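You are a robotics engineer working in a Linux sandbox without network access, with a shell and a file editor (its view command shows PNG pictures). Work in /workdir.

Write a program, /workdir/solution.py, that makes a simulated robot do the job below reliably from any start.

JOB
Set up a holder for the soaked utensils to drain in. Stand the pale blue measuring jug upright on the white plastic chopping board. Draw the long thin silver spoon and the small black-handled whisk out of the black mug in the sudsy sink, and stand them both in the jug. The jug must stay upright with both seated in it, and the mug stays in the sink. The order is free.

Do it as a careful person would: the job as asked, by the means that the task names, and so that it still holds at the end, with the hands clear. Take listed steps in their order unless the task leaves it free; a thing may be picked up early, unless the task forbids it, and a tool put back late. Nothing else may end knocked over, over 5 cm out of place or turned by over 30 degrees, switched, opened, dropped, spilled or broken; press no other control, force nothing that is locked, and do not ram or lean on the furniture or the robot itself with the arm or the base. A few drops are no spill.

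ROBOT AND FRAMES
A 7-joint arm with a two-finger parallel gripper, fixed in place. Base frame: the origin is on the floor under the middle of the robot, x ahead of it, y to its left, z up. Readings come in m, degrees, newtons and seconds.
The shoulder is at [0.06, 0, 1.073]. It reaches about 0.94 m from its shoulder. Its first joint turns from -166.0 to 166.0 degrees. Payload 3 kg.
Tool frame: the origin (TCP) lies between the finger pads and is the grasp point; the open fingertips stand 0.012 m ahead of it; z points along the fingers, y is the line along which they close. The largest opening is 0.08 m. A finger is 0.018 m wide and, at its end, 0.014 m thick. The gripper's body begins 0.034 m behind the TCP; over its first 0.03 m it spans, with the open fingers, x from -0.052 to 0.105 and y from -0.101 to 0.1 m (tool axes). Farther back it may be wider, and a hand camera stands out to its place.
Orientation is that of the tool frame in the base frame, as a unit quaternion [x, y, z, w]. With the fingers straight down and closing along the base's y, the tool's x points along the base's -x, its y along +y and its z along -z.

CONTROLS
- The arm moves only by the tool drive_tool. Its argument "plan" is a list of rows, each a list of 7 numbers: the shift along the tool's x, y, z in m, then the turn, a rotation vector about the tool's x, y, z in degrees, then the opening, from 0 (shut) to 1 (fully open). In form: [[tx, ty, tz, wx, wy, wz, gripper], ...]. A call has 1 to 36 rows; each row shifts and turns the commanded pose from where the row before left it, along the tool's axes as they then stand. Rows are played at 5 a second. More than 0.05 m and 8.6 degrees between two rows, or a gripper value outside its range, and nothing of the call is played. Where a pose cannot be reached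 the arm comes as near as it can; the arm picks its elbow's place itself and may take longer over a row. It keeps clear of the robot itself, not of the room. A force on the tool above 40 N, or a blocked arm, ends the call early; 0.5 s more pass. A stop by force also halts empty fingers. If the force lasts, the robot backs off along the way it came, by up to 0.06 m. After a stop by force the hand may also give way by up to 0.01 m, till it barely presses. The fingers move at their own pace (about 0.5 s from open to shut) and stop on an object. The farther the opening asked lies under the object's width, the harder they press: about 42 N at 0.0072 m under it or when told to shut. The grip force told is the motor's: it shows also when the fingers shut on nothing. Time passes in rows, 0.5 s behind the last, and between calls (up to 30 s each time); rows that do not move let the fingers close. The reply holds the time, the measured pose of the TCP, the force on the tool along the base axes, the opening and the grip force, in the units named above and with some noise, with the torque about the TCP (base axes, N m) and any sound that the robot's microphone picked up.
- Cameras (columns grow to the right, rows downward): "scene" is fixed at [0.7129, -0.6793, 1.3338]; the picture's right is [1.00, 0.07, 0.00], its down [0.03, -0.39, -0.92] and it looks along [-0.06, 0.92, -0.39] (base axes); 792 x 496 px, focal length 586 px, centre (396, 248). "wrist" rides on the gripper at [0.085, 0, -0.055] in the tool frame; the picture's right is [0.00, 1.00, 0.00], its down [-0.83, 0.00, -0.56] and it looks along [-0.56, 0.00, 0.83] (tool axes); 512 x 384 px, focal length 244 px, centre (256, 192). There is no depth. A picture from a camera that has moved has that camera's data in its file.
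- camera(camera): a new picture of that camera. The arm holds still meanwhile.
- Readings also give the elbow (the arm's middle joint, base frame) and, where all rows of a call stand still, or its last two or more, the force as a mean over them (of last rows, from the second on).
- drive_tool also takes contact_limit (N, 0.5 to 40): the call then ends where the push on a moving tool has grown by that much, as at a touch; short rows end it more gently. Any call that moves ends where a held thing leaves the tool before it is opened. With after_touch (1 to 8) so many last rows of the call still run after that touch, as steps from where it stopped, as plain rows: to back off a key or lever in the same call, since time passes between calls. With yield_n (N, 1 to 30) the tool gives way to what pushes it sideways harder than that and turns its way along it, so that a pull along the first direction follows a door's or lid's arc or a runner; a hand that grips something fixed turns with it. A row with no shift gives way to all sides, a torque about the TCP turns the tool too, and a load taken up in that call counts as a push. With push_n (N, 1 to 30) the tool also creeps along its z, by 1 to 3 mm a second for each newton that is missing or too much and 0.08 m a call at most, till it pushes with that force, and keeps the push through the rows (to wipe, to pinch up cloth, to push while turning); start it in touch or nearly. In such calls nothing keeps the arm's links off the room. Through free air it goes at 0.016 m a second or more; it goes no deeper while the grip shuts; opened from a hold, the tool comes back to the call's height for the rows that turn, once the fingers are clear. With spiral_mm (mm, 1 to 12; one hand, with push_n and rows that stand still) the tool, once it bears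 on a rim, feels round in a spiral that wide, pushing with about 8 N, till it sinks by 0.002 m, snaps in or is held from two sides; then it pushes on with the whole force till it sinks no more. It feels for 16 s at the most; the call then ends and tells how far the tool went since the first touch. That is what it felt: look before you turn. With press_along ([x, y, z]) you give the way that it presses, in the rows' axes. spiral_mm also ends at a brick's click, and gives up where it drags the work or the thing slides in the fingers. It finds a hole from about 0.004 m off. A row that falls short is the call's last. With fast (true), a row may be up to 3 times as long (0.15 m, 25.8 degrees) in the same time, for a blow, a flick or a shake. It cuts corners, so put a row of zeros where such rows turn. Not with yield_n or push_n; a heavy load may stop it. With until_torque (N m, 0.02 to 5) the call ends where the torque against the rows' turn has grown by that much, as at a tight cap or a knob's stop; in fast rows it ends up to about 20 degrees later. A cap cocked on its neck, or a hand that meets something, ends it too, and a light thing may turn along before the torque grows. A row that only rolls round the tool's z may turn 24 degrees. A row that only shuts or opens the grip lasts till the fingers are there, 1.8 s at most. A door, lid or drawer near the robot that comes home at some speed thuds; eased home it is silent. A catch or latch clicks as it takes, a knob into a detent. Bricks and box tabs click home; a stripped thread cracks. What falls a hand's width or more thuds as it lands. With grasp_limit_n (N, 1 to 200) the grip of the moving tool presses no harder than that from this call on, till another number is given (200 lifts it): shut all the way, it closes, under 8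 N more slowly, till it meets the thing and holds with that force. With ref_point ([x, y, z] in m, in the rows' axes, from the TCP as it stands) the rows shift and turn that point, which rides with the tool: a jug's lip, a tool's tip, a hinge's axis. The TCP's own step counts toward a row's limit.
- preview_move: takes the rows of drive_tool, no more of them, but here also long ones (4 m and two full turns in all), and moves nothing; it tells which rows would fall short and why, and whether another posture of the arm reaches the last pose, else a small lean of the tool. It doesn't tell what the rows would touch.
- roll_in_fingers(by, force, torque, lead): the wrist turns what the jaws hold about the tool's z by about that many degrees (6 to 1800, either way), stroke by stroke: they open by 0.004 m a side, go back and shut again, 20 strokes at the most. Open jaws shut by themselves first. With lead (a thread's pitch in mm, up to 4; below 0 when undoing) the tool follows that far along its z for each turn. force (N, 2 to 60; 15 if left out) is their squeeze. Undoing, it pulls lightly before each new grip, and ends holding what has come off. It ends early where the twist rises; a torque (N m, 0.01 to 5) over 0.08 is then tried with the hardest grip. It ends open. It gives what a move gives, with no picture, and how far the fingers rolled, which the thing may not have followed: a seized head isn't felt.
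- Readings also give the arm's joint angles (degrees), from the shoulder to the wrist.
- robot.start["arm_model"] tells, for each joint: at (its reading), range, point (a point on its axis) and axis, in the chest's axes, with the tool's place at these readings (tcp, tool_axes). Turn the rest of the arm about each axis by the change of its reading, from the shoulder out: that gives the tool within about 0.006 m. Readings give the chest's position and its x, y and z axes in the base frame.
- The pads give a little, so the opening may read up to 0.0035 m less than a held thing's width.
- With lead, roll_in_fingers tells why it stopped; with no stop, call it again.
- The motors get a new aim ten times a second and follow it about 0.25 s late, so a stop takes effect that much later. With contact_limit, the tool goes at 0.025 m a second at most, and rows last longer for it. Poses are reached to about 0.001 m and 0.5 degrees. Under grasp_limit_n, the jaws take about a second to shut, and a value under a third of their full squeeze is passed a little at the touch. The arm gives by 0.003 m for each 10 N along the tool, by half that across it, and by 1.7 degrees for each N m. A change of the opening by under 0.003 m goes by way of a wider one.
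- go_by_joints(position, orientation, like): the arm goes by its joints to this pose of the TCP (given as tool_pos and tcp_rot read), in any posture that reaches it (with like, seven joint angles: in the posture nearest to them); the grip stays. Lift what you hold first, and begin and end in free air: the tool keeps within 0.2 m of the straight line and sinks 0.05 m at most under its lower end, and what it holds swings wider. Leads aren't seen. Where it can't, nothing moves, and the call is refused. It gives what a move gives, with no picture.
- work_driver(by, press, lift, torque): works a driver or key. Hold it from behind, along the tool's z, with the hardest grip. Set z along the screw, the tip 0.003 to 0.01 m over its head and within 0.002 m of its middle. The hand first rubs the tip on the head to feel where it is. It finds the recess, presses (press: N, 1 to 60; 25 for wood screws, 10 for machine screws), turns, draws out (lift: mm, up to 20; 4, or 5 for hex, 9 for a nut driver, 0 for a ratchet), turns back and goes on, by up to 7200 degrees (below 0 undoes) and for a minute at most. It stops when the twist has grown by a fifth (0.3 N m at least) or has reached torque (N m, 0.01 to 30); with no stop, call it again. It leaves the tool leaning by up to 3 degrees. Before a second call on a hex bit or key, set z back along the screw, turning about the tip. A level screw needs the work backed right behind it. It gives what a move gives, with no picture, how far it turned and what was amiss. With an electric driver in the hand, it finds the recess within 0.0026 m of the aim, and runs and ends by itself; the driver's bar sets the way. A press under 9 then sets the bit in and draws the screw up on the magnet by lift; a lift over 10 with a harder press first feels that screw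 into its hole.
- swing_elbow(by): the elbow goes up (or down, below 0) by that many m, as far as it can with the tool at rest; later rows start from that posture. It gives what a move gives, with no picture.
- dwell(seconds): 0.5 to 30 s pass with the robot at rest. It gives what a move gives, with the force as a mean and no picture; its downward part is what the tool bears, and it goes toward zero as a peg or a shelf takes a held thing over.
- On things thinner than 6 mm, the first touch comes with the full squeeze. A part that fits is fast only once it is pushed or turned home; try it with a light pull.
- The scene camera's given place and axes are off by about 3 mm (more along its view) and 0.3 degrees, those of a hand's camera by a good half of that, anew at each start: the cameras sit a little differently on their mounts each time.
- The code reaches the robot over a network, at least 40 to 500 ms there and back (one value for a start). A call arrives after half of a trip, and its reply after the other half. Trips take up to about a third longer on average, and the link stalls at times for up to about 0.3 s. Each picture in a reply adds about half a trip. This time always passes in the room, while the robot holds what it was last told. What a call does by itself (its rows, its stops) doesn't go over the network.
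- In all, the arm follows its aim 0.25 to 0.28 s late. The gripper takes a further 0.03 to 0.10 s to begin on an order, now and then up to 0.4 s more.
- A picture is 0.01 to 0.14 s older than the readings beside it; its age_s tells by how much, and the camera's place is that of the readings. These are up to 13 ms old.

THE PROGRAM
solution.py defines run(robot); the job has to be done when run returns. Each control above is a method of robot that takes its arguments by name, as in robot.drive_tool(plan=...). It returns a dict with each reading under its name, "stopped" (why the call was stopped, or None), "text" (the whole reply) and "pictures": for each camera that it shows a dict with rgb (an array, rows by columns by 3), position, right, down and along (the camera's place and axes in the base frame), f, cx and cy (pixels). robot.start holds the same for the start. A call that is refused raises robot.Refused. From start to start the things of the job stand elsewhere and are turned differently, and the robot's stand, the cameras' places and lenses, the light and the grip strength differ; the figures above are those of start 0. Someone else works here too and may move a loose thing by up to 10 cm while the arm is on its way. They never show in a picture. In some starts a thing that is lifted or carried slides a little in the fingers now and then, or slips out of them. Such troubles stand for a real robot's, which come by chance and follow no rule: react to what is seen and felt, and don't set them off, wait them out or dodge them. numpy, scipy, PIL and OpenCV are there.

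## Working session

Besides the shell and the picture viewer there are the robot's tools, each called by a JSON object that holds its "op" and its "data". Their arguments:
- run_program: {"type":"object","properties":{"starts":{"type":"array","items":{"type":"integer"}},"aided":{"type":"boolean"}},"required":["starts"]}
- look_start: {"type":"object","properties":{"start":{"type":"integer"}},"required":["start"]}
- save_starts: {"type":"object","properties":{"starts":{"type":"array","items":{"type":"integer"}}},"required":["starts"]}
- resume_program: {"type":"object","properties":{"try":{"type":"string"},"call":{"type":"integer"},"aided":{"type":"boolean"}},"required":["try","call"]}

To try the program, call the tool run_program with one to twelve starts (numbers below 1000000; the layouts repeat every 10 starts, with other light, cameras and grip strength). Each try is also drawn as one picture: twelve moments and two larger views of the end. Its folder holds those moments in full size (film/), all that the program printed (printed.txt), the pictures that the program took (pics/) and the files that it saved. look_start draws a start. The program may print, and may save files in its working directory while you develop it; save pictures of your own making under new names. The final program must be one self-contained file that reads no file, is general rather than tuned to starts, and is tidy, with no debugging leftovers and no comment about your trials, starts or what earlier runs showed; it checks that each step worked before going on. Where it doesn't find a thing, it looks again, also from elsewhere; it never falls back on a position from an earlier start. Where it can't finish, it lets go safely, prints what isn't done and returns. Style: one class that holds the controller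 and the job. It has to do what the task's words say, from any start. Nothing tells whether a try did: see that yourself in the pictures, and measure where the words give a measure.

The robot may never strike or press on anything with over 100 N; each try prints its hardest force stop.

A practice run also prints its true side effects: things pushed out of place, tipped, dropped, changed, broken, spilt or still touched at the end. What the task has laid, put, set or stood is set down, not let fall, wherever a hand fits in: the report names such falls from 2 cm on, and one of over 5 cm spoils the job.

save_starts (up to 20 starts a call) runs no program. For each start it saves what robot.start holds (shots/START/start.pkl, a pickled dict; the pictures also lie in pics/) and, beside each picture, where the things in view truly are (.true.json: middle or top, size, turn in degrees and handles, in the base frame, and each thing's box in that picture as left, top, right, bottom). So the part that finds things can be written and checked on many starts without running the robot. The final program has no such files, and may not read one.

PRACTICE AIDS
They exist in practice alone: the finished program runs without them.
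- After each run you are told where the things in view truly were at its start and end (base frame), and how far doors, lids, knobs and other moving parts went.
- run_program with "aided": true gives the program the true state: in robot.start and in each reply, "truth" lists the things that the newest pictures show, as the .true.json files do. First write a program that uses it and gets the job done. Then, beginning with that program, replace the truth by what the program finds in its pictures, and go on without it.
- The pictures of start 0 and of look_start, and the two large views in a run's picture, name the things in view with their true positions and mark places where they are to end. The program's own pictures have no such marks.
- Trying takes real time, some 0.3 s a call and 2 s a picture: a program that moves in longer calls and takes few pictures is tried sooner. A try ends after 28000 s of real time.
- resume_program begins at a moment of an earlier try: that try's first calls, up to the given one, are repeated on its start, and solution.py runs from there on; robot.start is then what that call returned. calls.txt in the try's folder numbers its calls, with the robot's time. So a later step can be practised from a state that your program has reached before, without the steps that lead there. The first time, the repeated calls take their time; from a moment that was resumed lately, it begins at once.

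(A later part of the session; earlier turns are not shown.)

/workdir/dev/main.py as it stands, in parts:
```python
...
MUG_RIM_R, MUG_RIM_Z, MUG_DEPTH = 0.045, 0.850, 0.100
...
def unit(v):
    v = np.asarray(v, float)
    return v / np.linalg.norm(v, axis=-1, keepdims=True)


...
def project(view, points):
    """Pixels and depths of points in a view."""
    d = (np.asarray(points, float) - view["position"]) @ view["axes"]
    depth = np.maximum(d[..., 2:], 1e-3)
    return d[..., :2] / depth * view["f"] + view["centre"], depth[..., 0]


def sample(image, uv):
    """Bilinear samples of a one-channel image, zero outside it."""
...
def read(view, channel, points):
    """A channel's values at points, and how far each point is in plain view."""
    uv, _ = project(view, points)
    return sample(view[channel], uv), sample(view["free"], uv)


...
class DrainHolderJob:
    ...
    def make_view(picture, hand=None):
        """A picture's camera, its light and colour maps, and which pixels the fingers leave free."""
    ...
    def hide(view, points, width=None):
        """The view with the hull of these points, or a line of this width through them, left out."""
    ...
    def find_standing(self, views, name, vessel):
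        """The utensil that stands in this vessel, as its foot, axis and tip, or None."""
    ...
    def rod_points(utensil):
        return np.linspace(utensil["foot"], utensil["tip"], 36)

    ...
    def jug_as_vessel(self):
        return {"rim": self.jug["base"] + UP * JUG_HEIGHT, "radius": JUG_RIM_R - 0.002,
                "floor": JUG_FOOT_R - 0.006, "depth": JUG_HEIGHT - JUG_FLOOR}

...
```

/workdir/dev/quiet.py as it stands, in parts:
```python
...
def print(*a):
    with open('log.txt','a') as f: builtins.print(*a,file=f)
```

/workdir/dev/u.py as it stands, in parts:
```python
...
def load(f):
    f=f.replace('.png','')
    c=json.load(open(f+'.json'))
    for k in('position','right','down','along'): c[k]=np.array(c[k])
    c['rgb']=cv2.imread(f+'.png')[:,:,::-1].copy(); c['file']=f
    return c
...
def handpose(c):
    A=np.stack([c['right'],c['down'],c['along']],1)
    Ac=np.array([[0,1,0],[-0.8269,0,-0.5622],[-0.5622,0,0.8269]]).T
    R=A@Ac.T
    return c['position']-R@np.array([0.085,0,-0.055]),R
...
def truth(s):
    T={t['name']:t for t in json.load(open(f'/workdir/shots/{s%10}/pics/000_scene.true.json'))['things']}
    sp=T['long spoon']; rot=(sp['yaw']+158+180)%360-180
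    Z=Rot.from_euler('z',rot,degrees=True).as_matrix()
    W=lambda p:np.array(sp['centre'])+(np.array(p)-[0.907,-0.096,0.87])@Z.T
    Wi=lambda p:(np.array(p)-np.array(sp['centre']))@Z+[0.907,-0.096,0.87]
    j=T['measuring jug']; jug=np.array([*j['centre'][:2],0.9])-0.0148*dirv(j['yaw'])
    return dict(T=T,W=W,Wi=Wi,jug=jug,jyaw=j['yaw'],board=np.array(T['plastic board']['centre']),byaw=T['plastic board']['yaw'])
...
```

View /tmp/m.png

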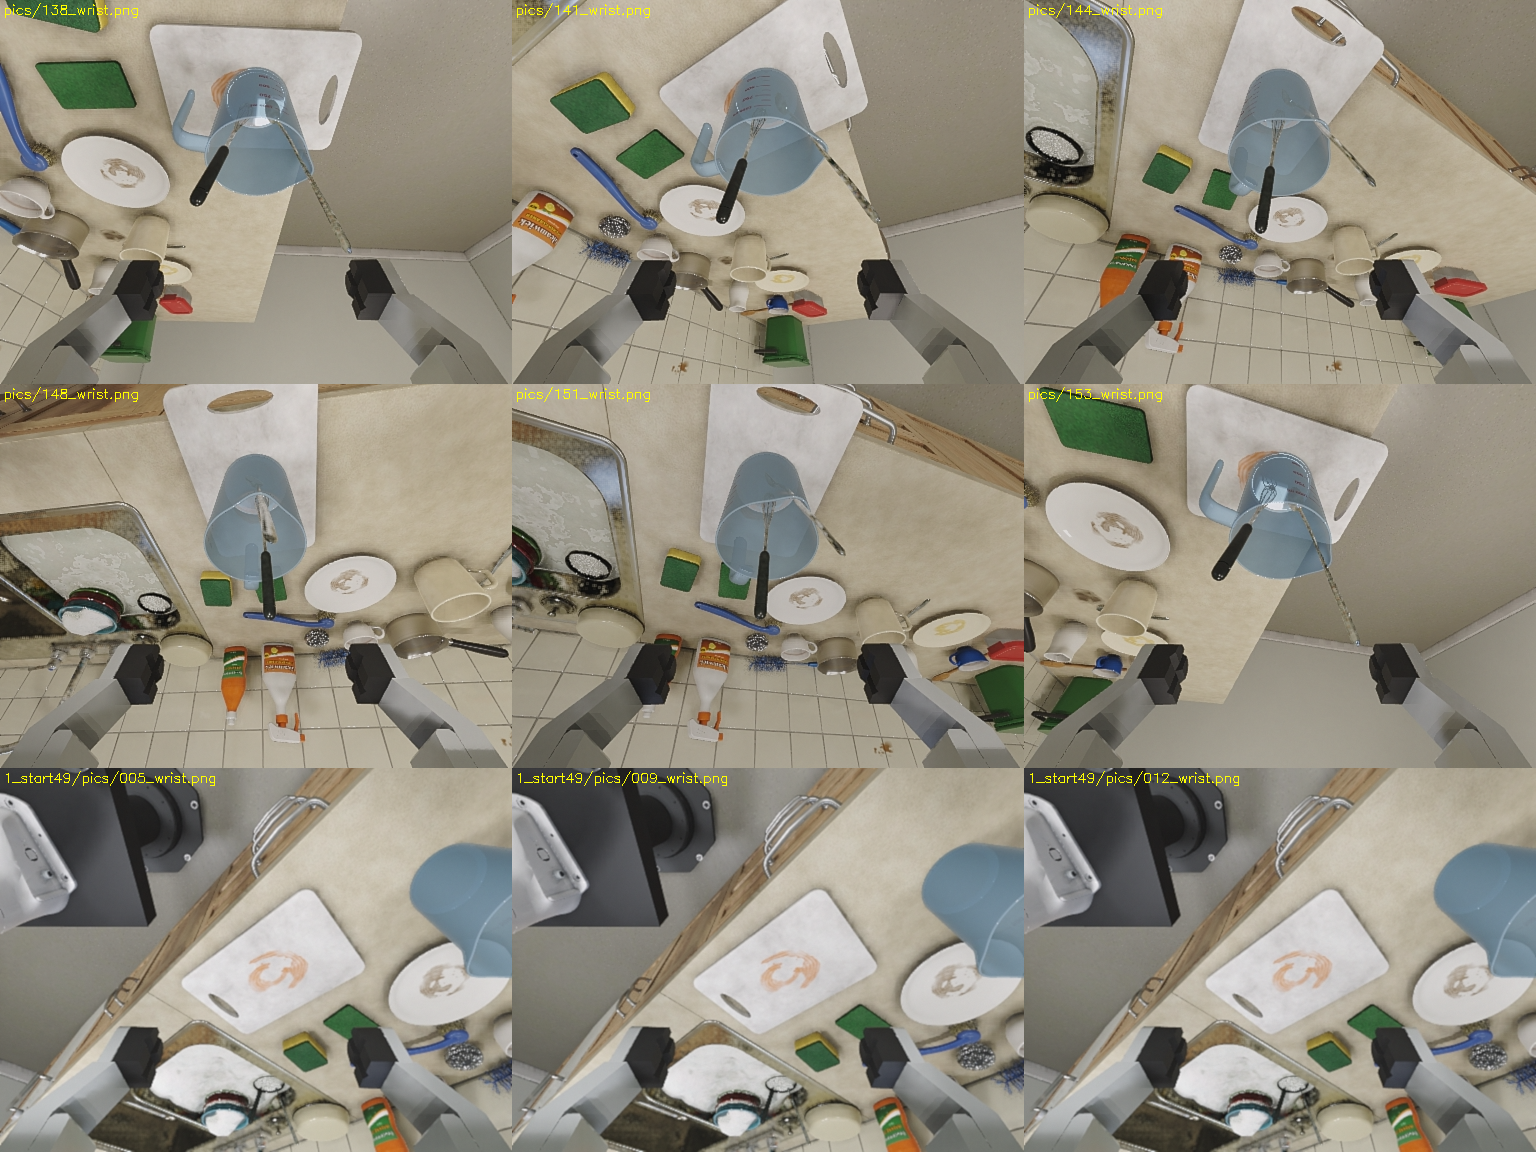

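```bash
cd /workdir/runs; head -34 011_start49/log.txt | grep -v find_ | cut -c1-300; python3 -c "
import pickle
for s in range(0,10):
    d=pickle.load(open(f'/workdir/shots/{s}/start.pkl','rb')); print(s,d['tool_pos'],d['tcp_rot'],d['joint angles'])"
```

```text
1 drive_tool 2  t 1.0 [-0.0088, 0.4645, 1.1952] F [0.7, 0.1, -0.7] T [-0.01, -0.01, 0.0] o 0.08 0.0 q [43, -26, 46, 118, 18, 81, 83]  ["out of reach, approached as far as the arm can: row 1 (row 1: the arm would meet the robot's body; short by 0.026 m and 0.0 degrees)"]
2 drive_tool 4  t 2.1 [-0.0088, 0.4645, 1.195] F [0.7, 0.8, -0.3] T [0.01, -0.03, 0.03] o 0.08 0.1 q [43, -26, 46, 118, 18, 81, 83]  ["out of reach, approached as far as the arm can: row 1 (row 1: the arm would meet the robot's body; short by 0.034 m and 0.0 degrees)"]
3 drive_tool 33  t 3.2 [-0.0088, 0.4645, 1.1951] F [-0.3, -0.1, -0.1] T [-0.01, 0.0, -0.01] o 0.08 0.1 q [43, -26, 46, 118, 18, 81, 83]  ["out of reach, approached as far as the arm can: row 1 (row 1: the arm would meet the robot's body; short by 0.028 m and 0.0 degrees)"]
4 swing_elbow 0 {'by': 0.3} t 4.5 [-0.0088, 0.4645, 1.1951] F [-0.4, -0.1, -0.3] T [0.0, -0.01, 0.05] o 0.08 0.1 q [43, -26, 46, 118, 18, 81, 83]  
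5 camera wrist
6 drive_tool 26  t 6.2 [-0.0088, 0.4645, 1.1951] F [-0.5, 0.9, 0.2] T [0.01, 0.01, 0.02] o 0.08 0.1 q [43, -26, 46, 118, 18, 81, 83]  ["out of reach, approached as far as the arm can: row 1 (row 1: the arm would meet the robot's body; short by 0.028 m and 0.0 degrees)"]
7 swing_elbow 0 {'by': 0.3} t 7.5 [-0.0088, 0.4645, 1.1951] F [1.2, -1.0, -0.4] T [-0.02, -0.02, 0.01] o 0.08 0.0 q [43, -26, 46, 118, 18, 81, 83]  
8 camera wrist
9 drive_tool 17  t 9.2 [-0.0088, 0.4645, 1.1951] F [0.5, 0.3, -0.9] T [0.01, 0.0, 0.0] o 0.08 0.0 q [43, -26, 46, 118, 18, 81, 83]  ["out of reach, approached as far as the arm can: row 1 (row 1: the arm would meet the robot's body; short by 0.015 m and 4.0 degrees)"]
10 swing_elbow 0 {'by': 0.3} t 10.5 [-0.0088, 0.4645, 1.195] F [0.2, -0.4, 0.5] T [0.01, 0.0, 0.05] o 0.08 0.0 q [43, -26, 46, 118, 18, 81, 83]  
11 camera wrist
12 drive_tool 14  t 15.0 [-0.0088, 0.4645, 1.1951] F [-0.4, 0.2, 0.1] T [0.01, 0.07, -0.05] o 0.08 0.0 q [43, -26, 46, 118, 18, 81, 83]  ["out of reach, approached as far as the arm can: row 1 (row 1: the arm would meet the robot's body; short by 0.012 m and 7.0 degrees)"]
13 swing_elbow 0 {'by': 0.3} t 16.2 [-0.0088, 0.4645, 1.1951] F [-0.8, -0.1, -0.1] T [0.0, 0.02, -0.01] o 0.08 0.0 q [43, -26, 46, 118, 18, 81, 83]  
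14 camera wrist
15 drive_tool 22  t 18.0 [-0.0088, 0.4645, 1.1951] F [-0.7, -0.1, 0.2] T [0.0, -0.02, 0.01] o 0.08 0.1 q [43, -26, 46, 118, 18, 81, 83]  ["out of reach, approached as far as the arm can: row 1 (row 1: the arm would meet the robot's body; short by 0.027 m and 0.0 degrees)"]
16 swing_elbow 0 {'by': 0.3} t 19.2 [-0.0088, 0.4645, 1.195] F [0.3, 0.4, -0.2] T [0.04, 0.0, 0.0] o 0.08 0.0 q [43, -26, 46, 118, 18, 81, 83]  
17 camera wrist
18 drive_tool 29  t 21.1 [-0.0088, 0.4645, 1.1951] F [0.3, 0.1, -0.3] T [-0.04, 0.01, -0.03] o 0.08 0.0 q [43, -26, 46, 118, 18, 81, 83]  ["out of reach, approached as far as the arm can: row 1 (row 1: the arm would meet the robot's body; short by 0.028 m and 0.0 degrees)"]
19 swing_elbow 0 {'by': 0.3} t 22.3 [-0.0088, 0.4645, 1.1951] F [-0.4, 0.7, -0.1] T [0.0, 0.0, -0.01] o 0.08 0.1 q [43, -26, 46, 118, 18, 81, 83]  
20 camera wrist
21 drive_tool 36  t 24.2 [-0.0088, 0.4645, 1.1951] F [0.1, 0.7, -0.1] T [0.02, -0.02, 0.03] o 0.08 0.0 q [43, -26, 46, 118, 18, 81, 83]  ["out of reach, approached as far as the arm can: row 1 (row 1: the arm would meet the robot's body; short by 0.028 m and 0.0 degrees)"]
22 drive_tool 2  t 25.6 [-0.0047, 0.3855, 1.2011] F [-0.7, -0.2, -0.8] T [0.01, 0.0, 0.0] o 0.08 0.1 q [59, -37, 30, 130, 18, 83, 85]  
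23 swing_elbow 0 {'by': 0.3} t 27.4 [-0.0047, 0.3857, 1.201] F [0.0, -0.1, 0.9] T [0.04, -0.01, 0.0] o 0.08 0.1 q [84, -32, 12, 130, 6, 80, 96]  
24 camera wrist
  advance RAISED Setback('the jug, the board or the mug is not to be seen')
25 drive_tool 2  t 30.4 [-0.0042, 0.3852, 1.25] F [-0.4, 0.1, 0.1] T [-0.04, 0.0, 0.0] o 0.08 0.0 q [104, -30, -3, 122, -2, 87, 104]  
26 drive_tool 3  t 32.5 [-0.0043, 0.3861, 1.2948] F [0.5, 0.6, -0.2] T [0.01, 0.03, -0.01] o 0.08 0.1 q [134, -32, -24, 114, -12, 95, 116]  ["out of reach, approached as far as the arm can: row 2 (row 2: the arm would meet the robot's body; short by 0.009 m and 0.0 degrees)"]
27 drive_tool 32  t 40.7 [0.4007, -0.2402, 1.3506] F [0.9, 0.3, -0.7] T [-0.01, -0.01, -0.01] o 0.08 0.1 q [80, -62, -45, 85, -48, 137, 51]  
28 swing_elbow 0 {'by': 0.3} t 44.0 [0.4006, -0.2404, 1.3508] F [-0.4, 0.4, -0.1] T [0.02, -0.01, 0.0] o 0.08 0.2 q [-19, -14, -13, 91, -3, 111, 3]  
29 camera wrist
0 [0.2878, 0.4073, 1.1839] [0.0, 1.0, 0.0, 0.0] [58.0, -17.1, 2.4, 120.4, 0.7, 76.6, 60.1]
1 [0.4172, 0.2481, 1.2255] [0.0, 1.0, 0.0, 0.0] [31.8, -22.5, 2.4, 119.3, 0.9, 83.1, 33.9]
2 [0.5469, -0.0227, 1.1896] [0.0, 1.0, 0.0, 0.0] [-0.8, -13.5, -1.6, 116.0, -0.4, 77.4, -2.3]
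3 [0.4125, 0.2231, 1.1754] [0.0, 1.0, 0.0, 0.0] [29.6, -25.9, 2.3, 129.6, 1.0, 76.3, 31.4]
4 [0.3994, 0.0955, 1.1361] [0.0, 1.0, 0.0, 0.0] [12.7, -37.6, 2.5, 144.1, 1.6, 73.4, 14.2]
5 [0.4424, 0.2937, 1.16] [0.0, 1.0, 0.0, 0.0] [35.1, -14.2, 2.2, 121.1, 0.6, 73.1, 37.1]
6 [0.357, 0.1666, 1.2303] [0.0, 1.0, 0.0, 0.0] [22.1, -39.1, 5.0, 131.3, 3.1, 87.8, 25.9]
7 [0.3781, -0.1057, 1.205] [0.0, 1.0, 0.0, 0.0] [-12.6, -40.7, -4.1, 136.1, -2.7, 84.6, -15.5]
8 [0.3711, -0.1113, 1.1673] [0.0, 1.0, -0.001, 0.0] [-12.2, -42.2, -5.7, 142.4, -4.0, 79.7, -15.7]
9 [0.1215, 0.3933, 1.1899] [0.0, 1.0, 0.0, -0.001] [77.3, -29.4, 3.0, 130.3, 1.6, 79.1, 79.6]
```

```bash
cd /workdir/dev; cat > ds.py <<'E'
import re
from u import *
import main as M
def job():
    j=M.DrainHolderJob.__new__(M.DrainHolderJob); j.held=None; j.in_jug={}; return j
def parse(d):
    """events: ('pic',file,opening,cam) / ('line',text)"""
    fs=sorted(glob.glob(d+'/pics/*.png'))[2:]; k=0; ev=[]; op=0.08
    for l in open(d+'/log.txt'):
        m=re.search(r' o ([\d.]+) ',l)
        if m and 'drive' in l: op=float(m.group(1))
        if re.match(r'\d+ camera',l): ev.append(('pic',fs[k],op)); k+=1
        else: ev.append(('line',l))
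    return ev
def view(f,op):
    c=load(f); return M.DrainHolderJob.make_view(c,(*handpose(c),op) if 'wrist' in f else None)
def sets(pattern):
    out=[]
    for d in sorted(glob.glob('/workdir/runs/'+pattern)):
        ev=parse(d); pend=[]; seated=set(); last=None; indraw=False
        for e in ev:
            if e[0]=='pic':
                if 'wrist' in e[1]: pend.append(e[1:])
                continue
            l=e[1]
            if 'find_board' in l: pend=[]
            if 'find_jug' in l:
                if len(pend)>=2 and len(pend)<=3: out.append(dict(d=d,kind='jug',pics=pend,base=np.array(eval(re.search(r'base=(\[.*?\])',l).group(1))),has=set(seated)))
                pend=[]
            if 'find_mug' in l and len(pend)==4 and 'seat' not in l:
                rim=np.array(eval(re.search(r'rim=(\[.*?\])',l).group(1)))
                if load(pend[-1][0])['position'][2]<1.15: out.append(dict(d=d,kind='mug',pics=pend,rim=rim,has={'whisk','spoon'}-seated))
                pend=[]
            if 'draw' in l and '->' in l and 'plan' not in l: last=l.split()[1]; pend=[]
            if l.strip().startswith('seat') and '-> None' in l: seated.add(last); pend=[]
    return out
if __name__=='__main__':
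    S=sets('009_*')+sets('011_*'); pickle.dump(S,open('sets.pkl','wb'))
    import collections; print(collections.Counter((s['kind'],len(s['pics']),tuple(sorted(s['has']))) for s in S))
E
python3 ds.py; python3 -c "
import pickle,numpy as np
print(sorted(round(pickle.load(open(f'/workdir/shots/{s}/start.pkl','rb'))['joint angles'][6]) for s in range(40)))"
```

```text
Counter({('jug', 3, ()): 88, ('mug', 4, ('spoon', 'whisk')): 29, ('jug', 3, ('spoon', 'whisk')): 26, ('jug', 3, ('whisk',)): 23, ('mug', 4, ('spoon',)): 23, ('jug', 2, ()): 14, ('jug', 2, ('spoon', 'whisk')): 12, ('mug', 4, ()): 4})
[-63, -22, -22, -21, -16, -16, -11, -6, -4, -3, -2, 4, 5, 10, 10, 11, 12, 13, 14, 21, 26, 26, 27, 29, 31, 34, 36, 37, 43, 50, 53, 56, 60, 62, 72, 74, 76, 79, 80, 81]
```

```bash
cd /workdir/dev; cat > t9.py <<'E'
import sys
from ds import *
from main import *
from multiprocessing import Pool
S=pickle.load(open('sets.pkl','rb'))
def mk(R,bright,g0,gs,sc):
    def ev(views, name, feet, axes, spots, slack=0.0):
        points = feet[:, None] + axes[:, None] * spots[:, None]
        fits, frees = [], []
        for view in views:
            uv, depth = project(view, points)
            run = unit(uv[:, -1] - uv[:, 0] + 1e-9)
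            normal = np.stack([run[:, 1], -run[:, 0]], 1)[:, None]
            scale = (view["f"] / depth)[..., None]
            inner, outer = normal * scale * 0.0016, normal * (scale * (R + slack) + 2.0)
            left, right, a, b, c = (sample(view["light"], uv + d) for d in (outer, -outer, inner, -inner, 0))
            lo=np.minimum(np.minimum(a,b),c); hi=np.maximum(np.maximum(a,b),c); core=(a+b+c)/3
            lo=(lo+core)/2; hi=(hi+core)/2
            contrast = np.maximum(np.minimum(left, right) - lo, bright * (hi - np.maximum(left, right)))
            cl,cr,cc=(sample(view["cool"], uv + d) for d in (outer,-outer,0))
            cool = np.maximum(cc-np.maximum(cl,cr), np.minimum(cl,cr)-cc)
            nx, ny = normal[..., 0], normal[..., 1]
            aligned = sample(view["grain"][0], uv) * (nx * nx - ny * ny) + sample(view["grain"][1], uv) * 2 * nx * ny
            fit = np.tanh(np.maximum(contrast, 0) / sc + np.clip(cool, 0, 0.2) * 3) * np.clip((aligned+g0) / gs, 0, 1)
            free = sample(view["free"], uv + outer) * sample(view["free"], uv - outer)
            fits.append(fit * free); frees.append(free)
        return np.array(fits), np.array(frees)
    return ev
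VAR={'base':None,'a':mk(0.004,0.7,0,0.7,0.35),'b':mk(0.004,1,0.3,0.6,0.25),'c':mk(0.0045,1,0.1,0.5,0.2)}
def one(s):
    j=job(); V=[view(*p) for p in s['pics']]; out=[]
    if s['kind']=='jug': j.jug={'base':s['base']}; ves=j.jug_as_vessel()
    else: ves={"rim": s['rim'], "radius": MUG_RIM_R - 0.002, "floor": 0.036, "depth": MUG_DEPTH}
    for k,ev in VAR.items():
        j=job()
        if ev: j.rod_evidence=ev
        out.append(j.find_standing(V,'spoon',ves)['score'])
    return out
if __name__=='__main__':
    cv2.setNumThreads(1)
    S=[s for s in S if s['has'] or s['kind']=='mug']
    with Pool(2) as p: R=np.array(p.map(one,S))
    for kind in('jug','mug'):
        for has in (True,False):
            m=[s['kind']==kind and ('spoon' in s['has'])==has for s in S]
            for i,k in enumerate(VAR):
                r=np.sort(R[m,i]); print(kind,has,k,np.round(r[:12] if has else r[-6:],2),'med %.2f'%np.median(r))
E
time python3 t9.py
```

```text
jug True base [0.18 0.2  0.2  0.2  0.21 0.21 0.21 0.22 0.22 0.23 0.23 0.23] med 0.34
jug True a [0.26 0.28 0.3  0.33 0.34 0.34 0.35 0.35 0.36 0.37 0.37 0.38] med 0.41
jug True b [0.36 0.37 0.39 0.41 0.42 0.44 0.44 0.45 0.45 0.47 0.47 0.47] med 0.51
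jug True c [0.34 0.38 0.38 0.43 0.46 0.46 0.47 0.48 0.49 0.5  0.5  0.5 ] med 0.54
jug False base [0.15 0.15 0.16 0.16 0.18 0.27] med 0.14
jug False a [0.4  0.41 0.43 0.43 0.43 0.51] med 0.33
jug False b [0.43 0.45 0.5  0.5  0.51 0.57] med 0.38
jug False c [0.5  0.51 0.53 0.53 0.55 0.59] med 0.44
mug True base [0.39 0.39 0.4  0.4  0.4  0.41 0.41 0.41 0.42 0.42 0.42 0.42] med 0.45
mug True a [0.44 0.47 0.48 0.48 0.48 0.48 0.49 0.49 0.49 0.49 0.5  0.5 ] med 0.52
mug True b [0.65 0.66 0.66 0.67 0.67 0.68 0.68 0.68 0.69 0.69 0.69 0.69] med 0.72
mug True c [0.62 0.65 0.66 0.66 0.67 0.67 0.67 0.67 0.67 0.67 0.68 0.68] med 0.71
mug False base [0.11 0.11 0.12 0.12] med 0.11
mug False a [0.15 0.15 0.15 0.16] med 0.15
mug False b [0.23 0.24 0.25 0.26] med 0.24
mug False c [0.24 0.24 0.25 0.25] med 0.24
real	2m1.557s
user	3m49.462s
sys	0m8.165s
```

```bash
cd /workdir/dev; python3 - <<'E'
s=open('t9.py').read()
s=s.replace('''    for k,ev in VAR.items():
        j=job()''','''    if 'whisk' in s['has']:
        w=j.find_standing(V,'whisk',ves); V=[j.hide(v,j.rod_points(w)[10:],0.019) for v in V]
    for k,ev in VAR.items():
        j=job()''')
s=s.replace("S=[s for s in S if s['has'] or s['kind']=='mug']","S=[s for s in S if s['has'] and s['kind']=='jug']").replace("for kind in('jug','mug'):","for kind in('jug',):")
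s+='''    for i in np.argsort(R[:,2]):
        s=S[i]
        if ('spoon' in s['has'])==(R[i,2]<0.4): print(s['d'][-11:],s['has'],len(s['pics']),s['pics'][0][0][-13:],np.round(R[i],2))
'''
open('t9.py','w').write(s)
E
python3 t9.py
```

```text
jug True base [0.17 0.19 0.2  0.2  0.2  0.21 0.21 0.21 0.22 0.23 0.23 0.23] med 0.33
jug True a [0.19 0.22 0.23 0.24 0.25 0.25 0.27 0.3  0.33 0.33 0.33 0.34] med 0.40
jug True b [0.2  0.24 0.3  0.31 0.31 0.31 0.32 0.37 0.38 0.4  0.41 0.41] med 0.49
jug True c [0.21 0.25 0.32 0.33 0.33 0.33 0.34 0.38 0.4  0.41 0.42 0.42] med 0.51
jug False base [0.14 0.14 0.14 0.14 0.15 0.15] med 0.13
jug False a [0.15 0.15 0.16 0.16 0.17 0.18] med 0.15
jug False b [0.18 0.18 0.19 0.19 0.19 0.2 ] med 0.16
jug False c [0.17 0.18 0.18 0.19 0.19 0.19] med 0.16
009_start14 {'whisk', 'spoon'} 2 131_wrist.png [0.17 0.19 0.2  0.21]
009_start15 {'whisk', 'spoon'} 3 155_wrist.png [0.21 0.23 0.24 0.25]
011_start48 {'whisk', 'spoon'} 2 131_wrist.png [0.19 0.25 0.3  0.33]
011_start44 {'whisk', 'spoon'} 2 233_wrist.png [0.2  0.24 0.31 0.33]
011_start44 {'whisk', 'spoon'} 2 206_wrist.png [0.21 0.22 0.31 0.32]
011_start44 {'whisk', 'spoon'} 2 178_wrist.png [0.2  0.27 0.31 0.33]
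011_start44 {'whisk', 'spoon'} 2 148_wrist.png [0.2  0.25 0.32 0.34]
009_start14 {'whisk', 'spoon'} 3 121_wrist.png [0.23 0.3  0.37 0.38]
009_start11 {'whisk', 'spoon'} 3 124_wrist.png [0.33 0.36 0.38 0.4 ]
```

```bash
cd /workdir/dev; cat > t10.py <<'E'
from t9 import *
def one(s):
    j=job(); V=[view(*p) for p in s['pics']]; out=[]
    ves={"rim": s['rim'], "radius": MUG_RIM_R - 0.002, "floor": 0.036, "depth": MUG_DEPTH}
    if 'whisk' in s['has']:
        w=j.find_standing(V,'whisk',ves); V=[j.hide(v,j.rod_points(w)[10:],0.019) for v in V]
    t=truth(int(s['d'].split('start')[-1]))
    for k in ('base','a','c'):
        j=job()
        if VAR[k]: j.rod_evidence=VAR[k]
        f=j.find_standing(V,'spoon',ves); out.append([*t['Wi'](f['tip']),*((t['Wi'](f['tip'])-t['Wi'](f['foot']))/0.252)[:2],f['score']])
    return out
if __name__=='__main__':
    cv2.setNumThreads(1)
    S=[s for s in S if s['has'] and s['kind']=='mug']
    with Pool(2) as p: R=np.array(p.map(one,S))
    np.set_printoptions(precision=4,suppress=True)
    for i in range(3): print(R[:,i].mean(0),R[:,i].std(0),R[:,i].min(0),R[:,i].max(0),sep='\n'); print()
E
python3 t10.py
```

```text
[ 0.9464 -0.0804  0.986   0.327   0.1083  0.444 ]
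[0.0015 0.0013 0.0021 0.0153 0.0041 0.0303]
[ 0.9422 -0.0835  0.9812  0.3017  0.0988  0.3861]
[ 0.9499 -0.0781  0.9903  0.3647  0.1178  0.5177]

[ 0.9471 -0.0805  0.9859  0.3279  0.1063  0.5217]
[0.002  0.0014 0.0023 0.0206 0.0076 0.0323]
[ 0.943  -0.0835  0.9786  0.2899  0.0875  0.445 ]
[ 0.9531 -0.0777  0.9901  0.3884  0.1245  0.605 ]

[ 0.9481 -0.0804  0.9863  0.333   0.1044  0.7093]
[0.0023 0.0013 0.0025 0.0219 0.0105 0.0338]
[ 0.9431 -0.0836  0.9786  0.2899  0.0823  0.6245]
[ 0.9535 -0.0779  0.9906  0.391   0.1285  0.8073]
```

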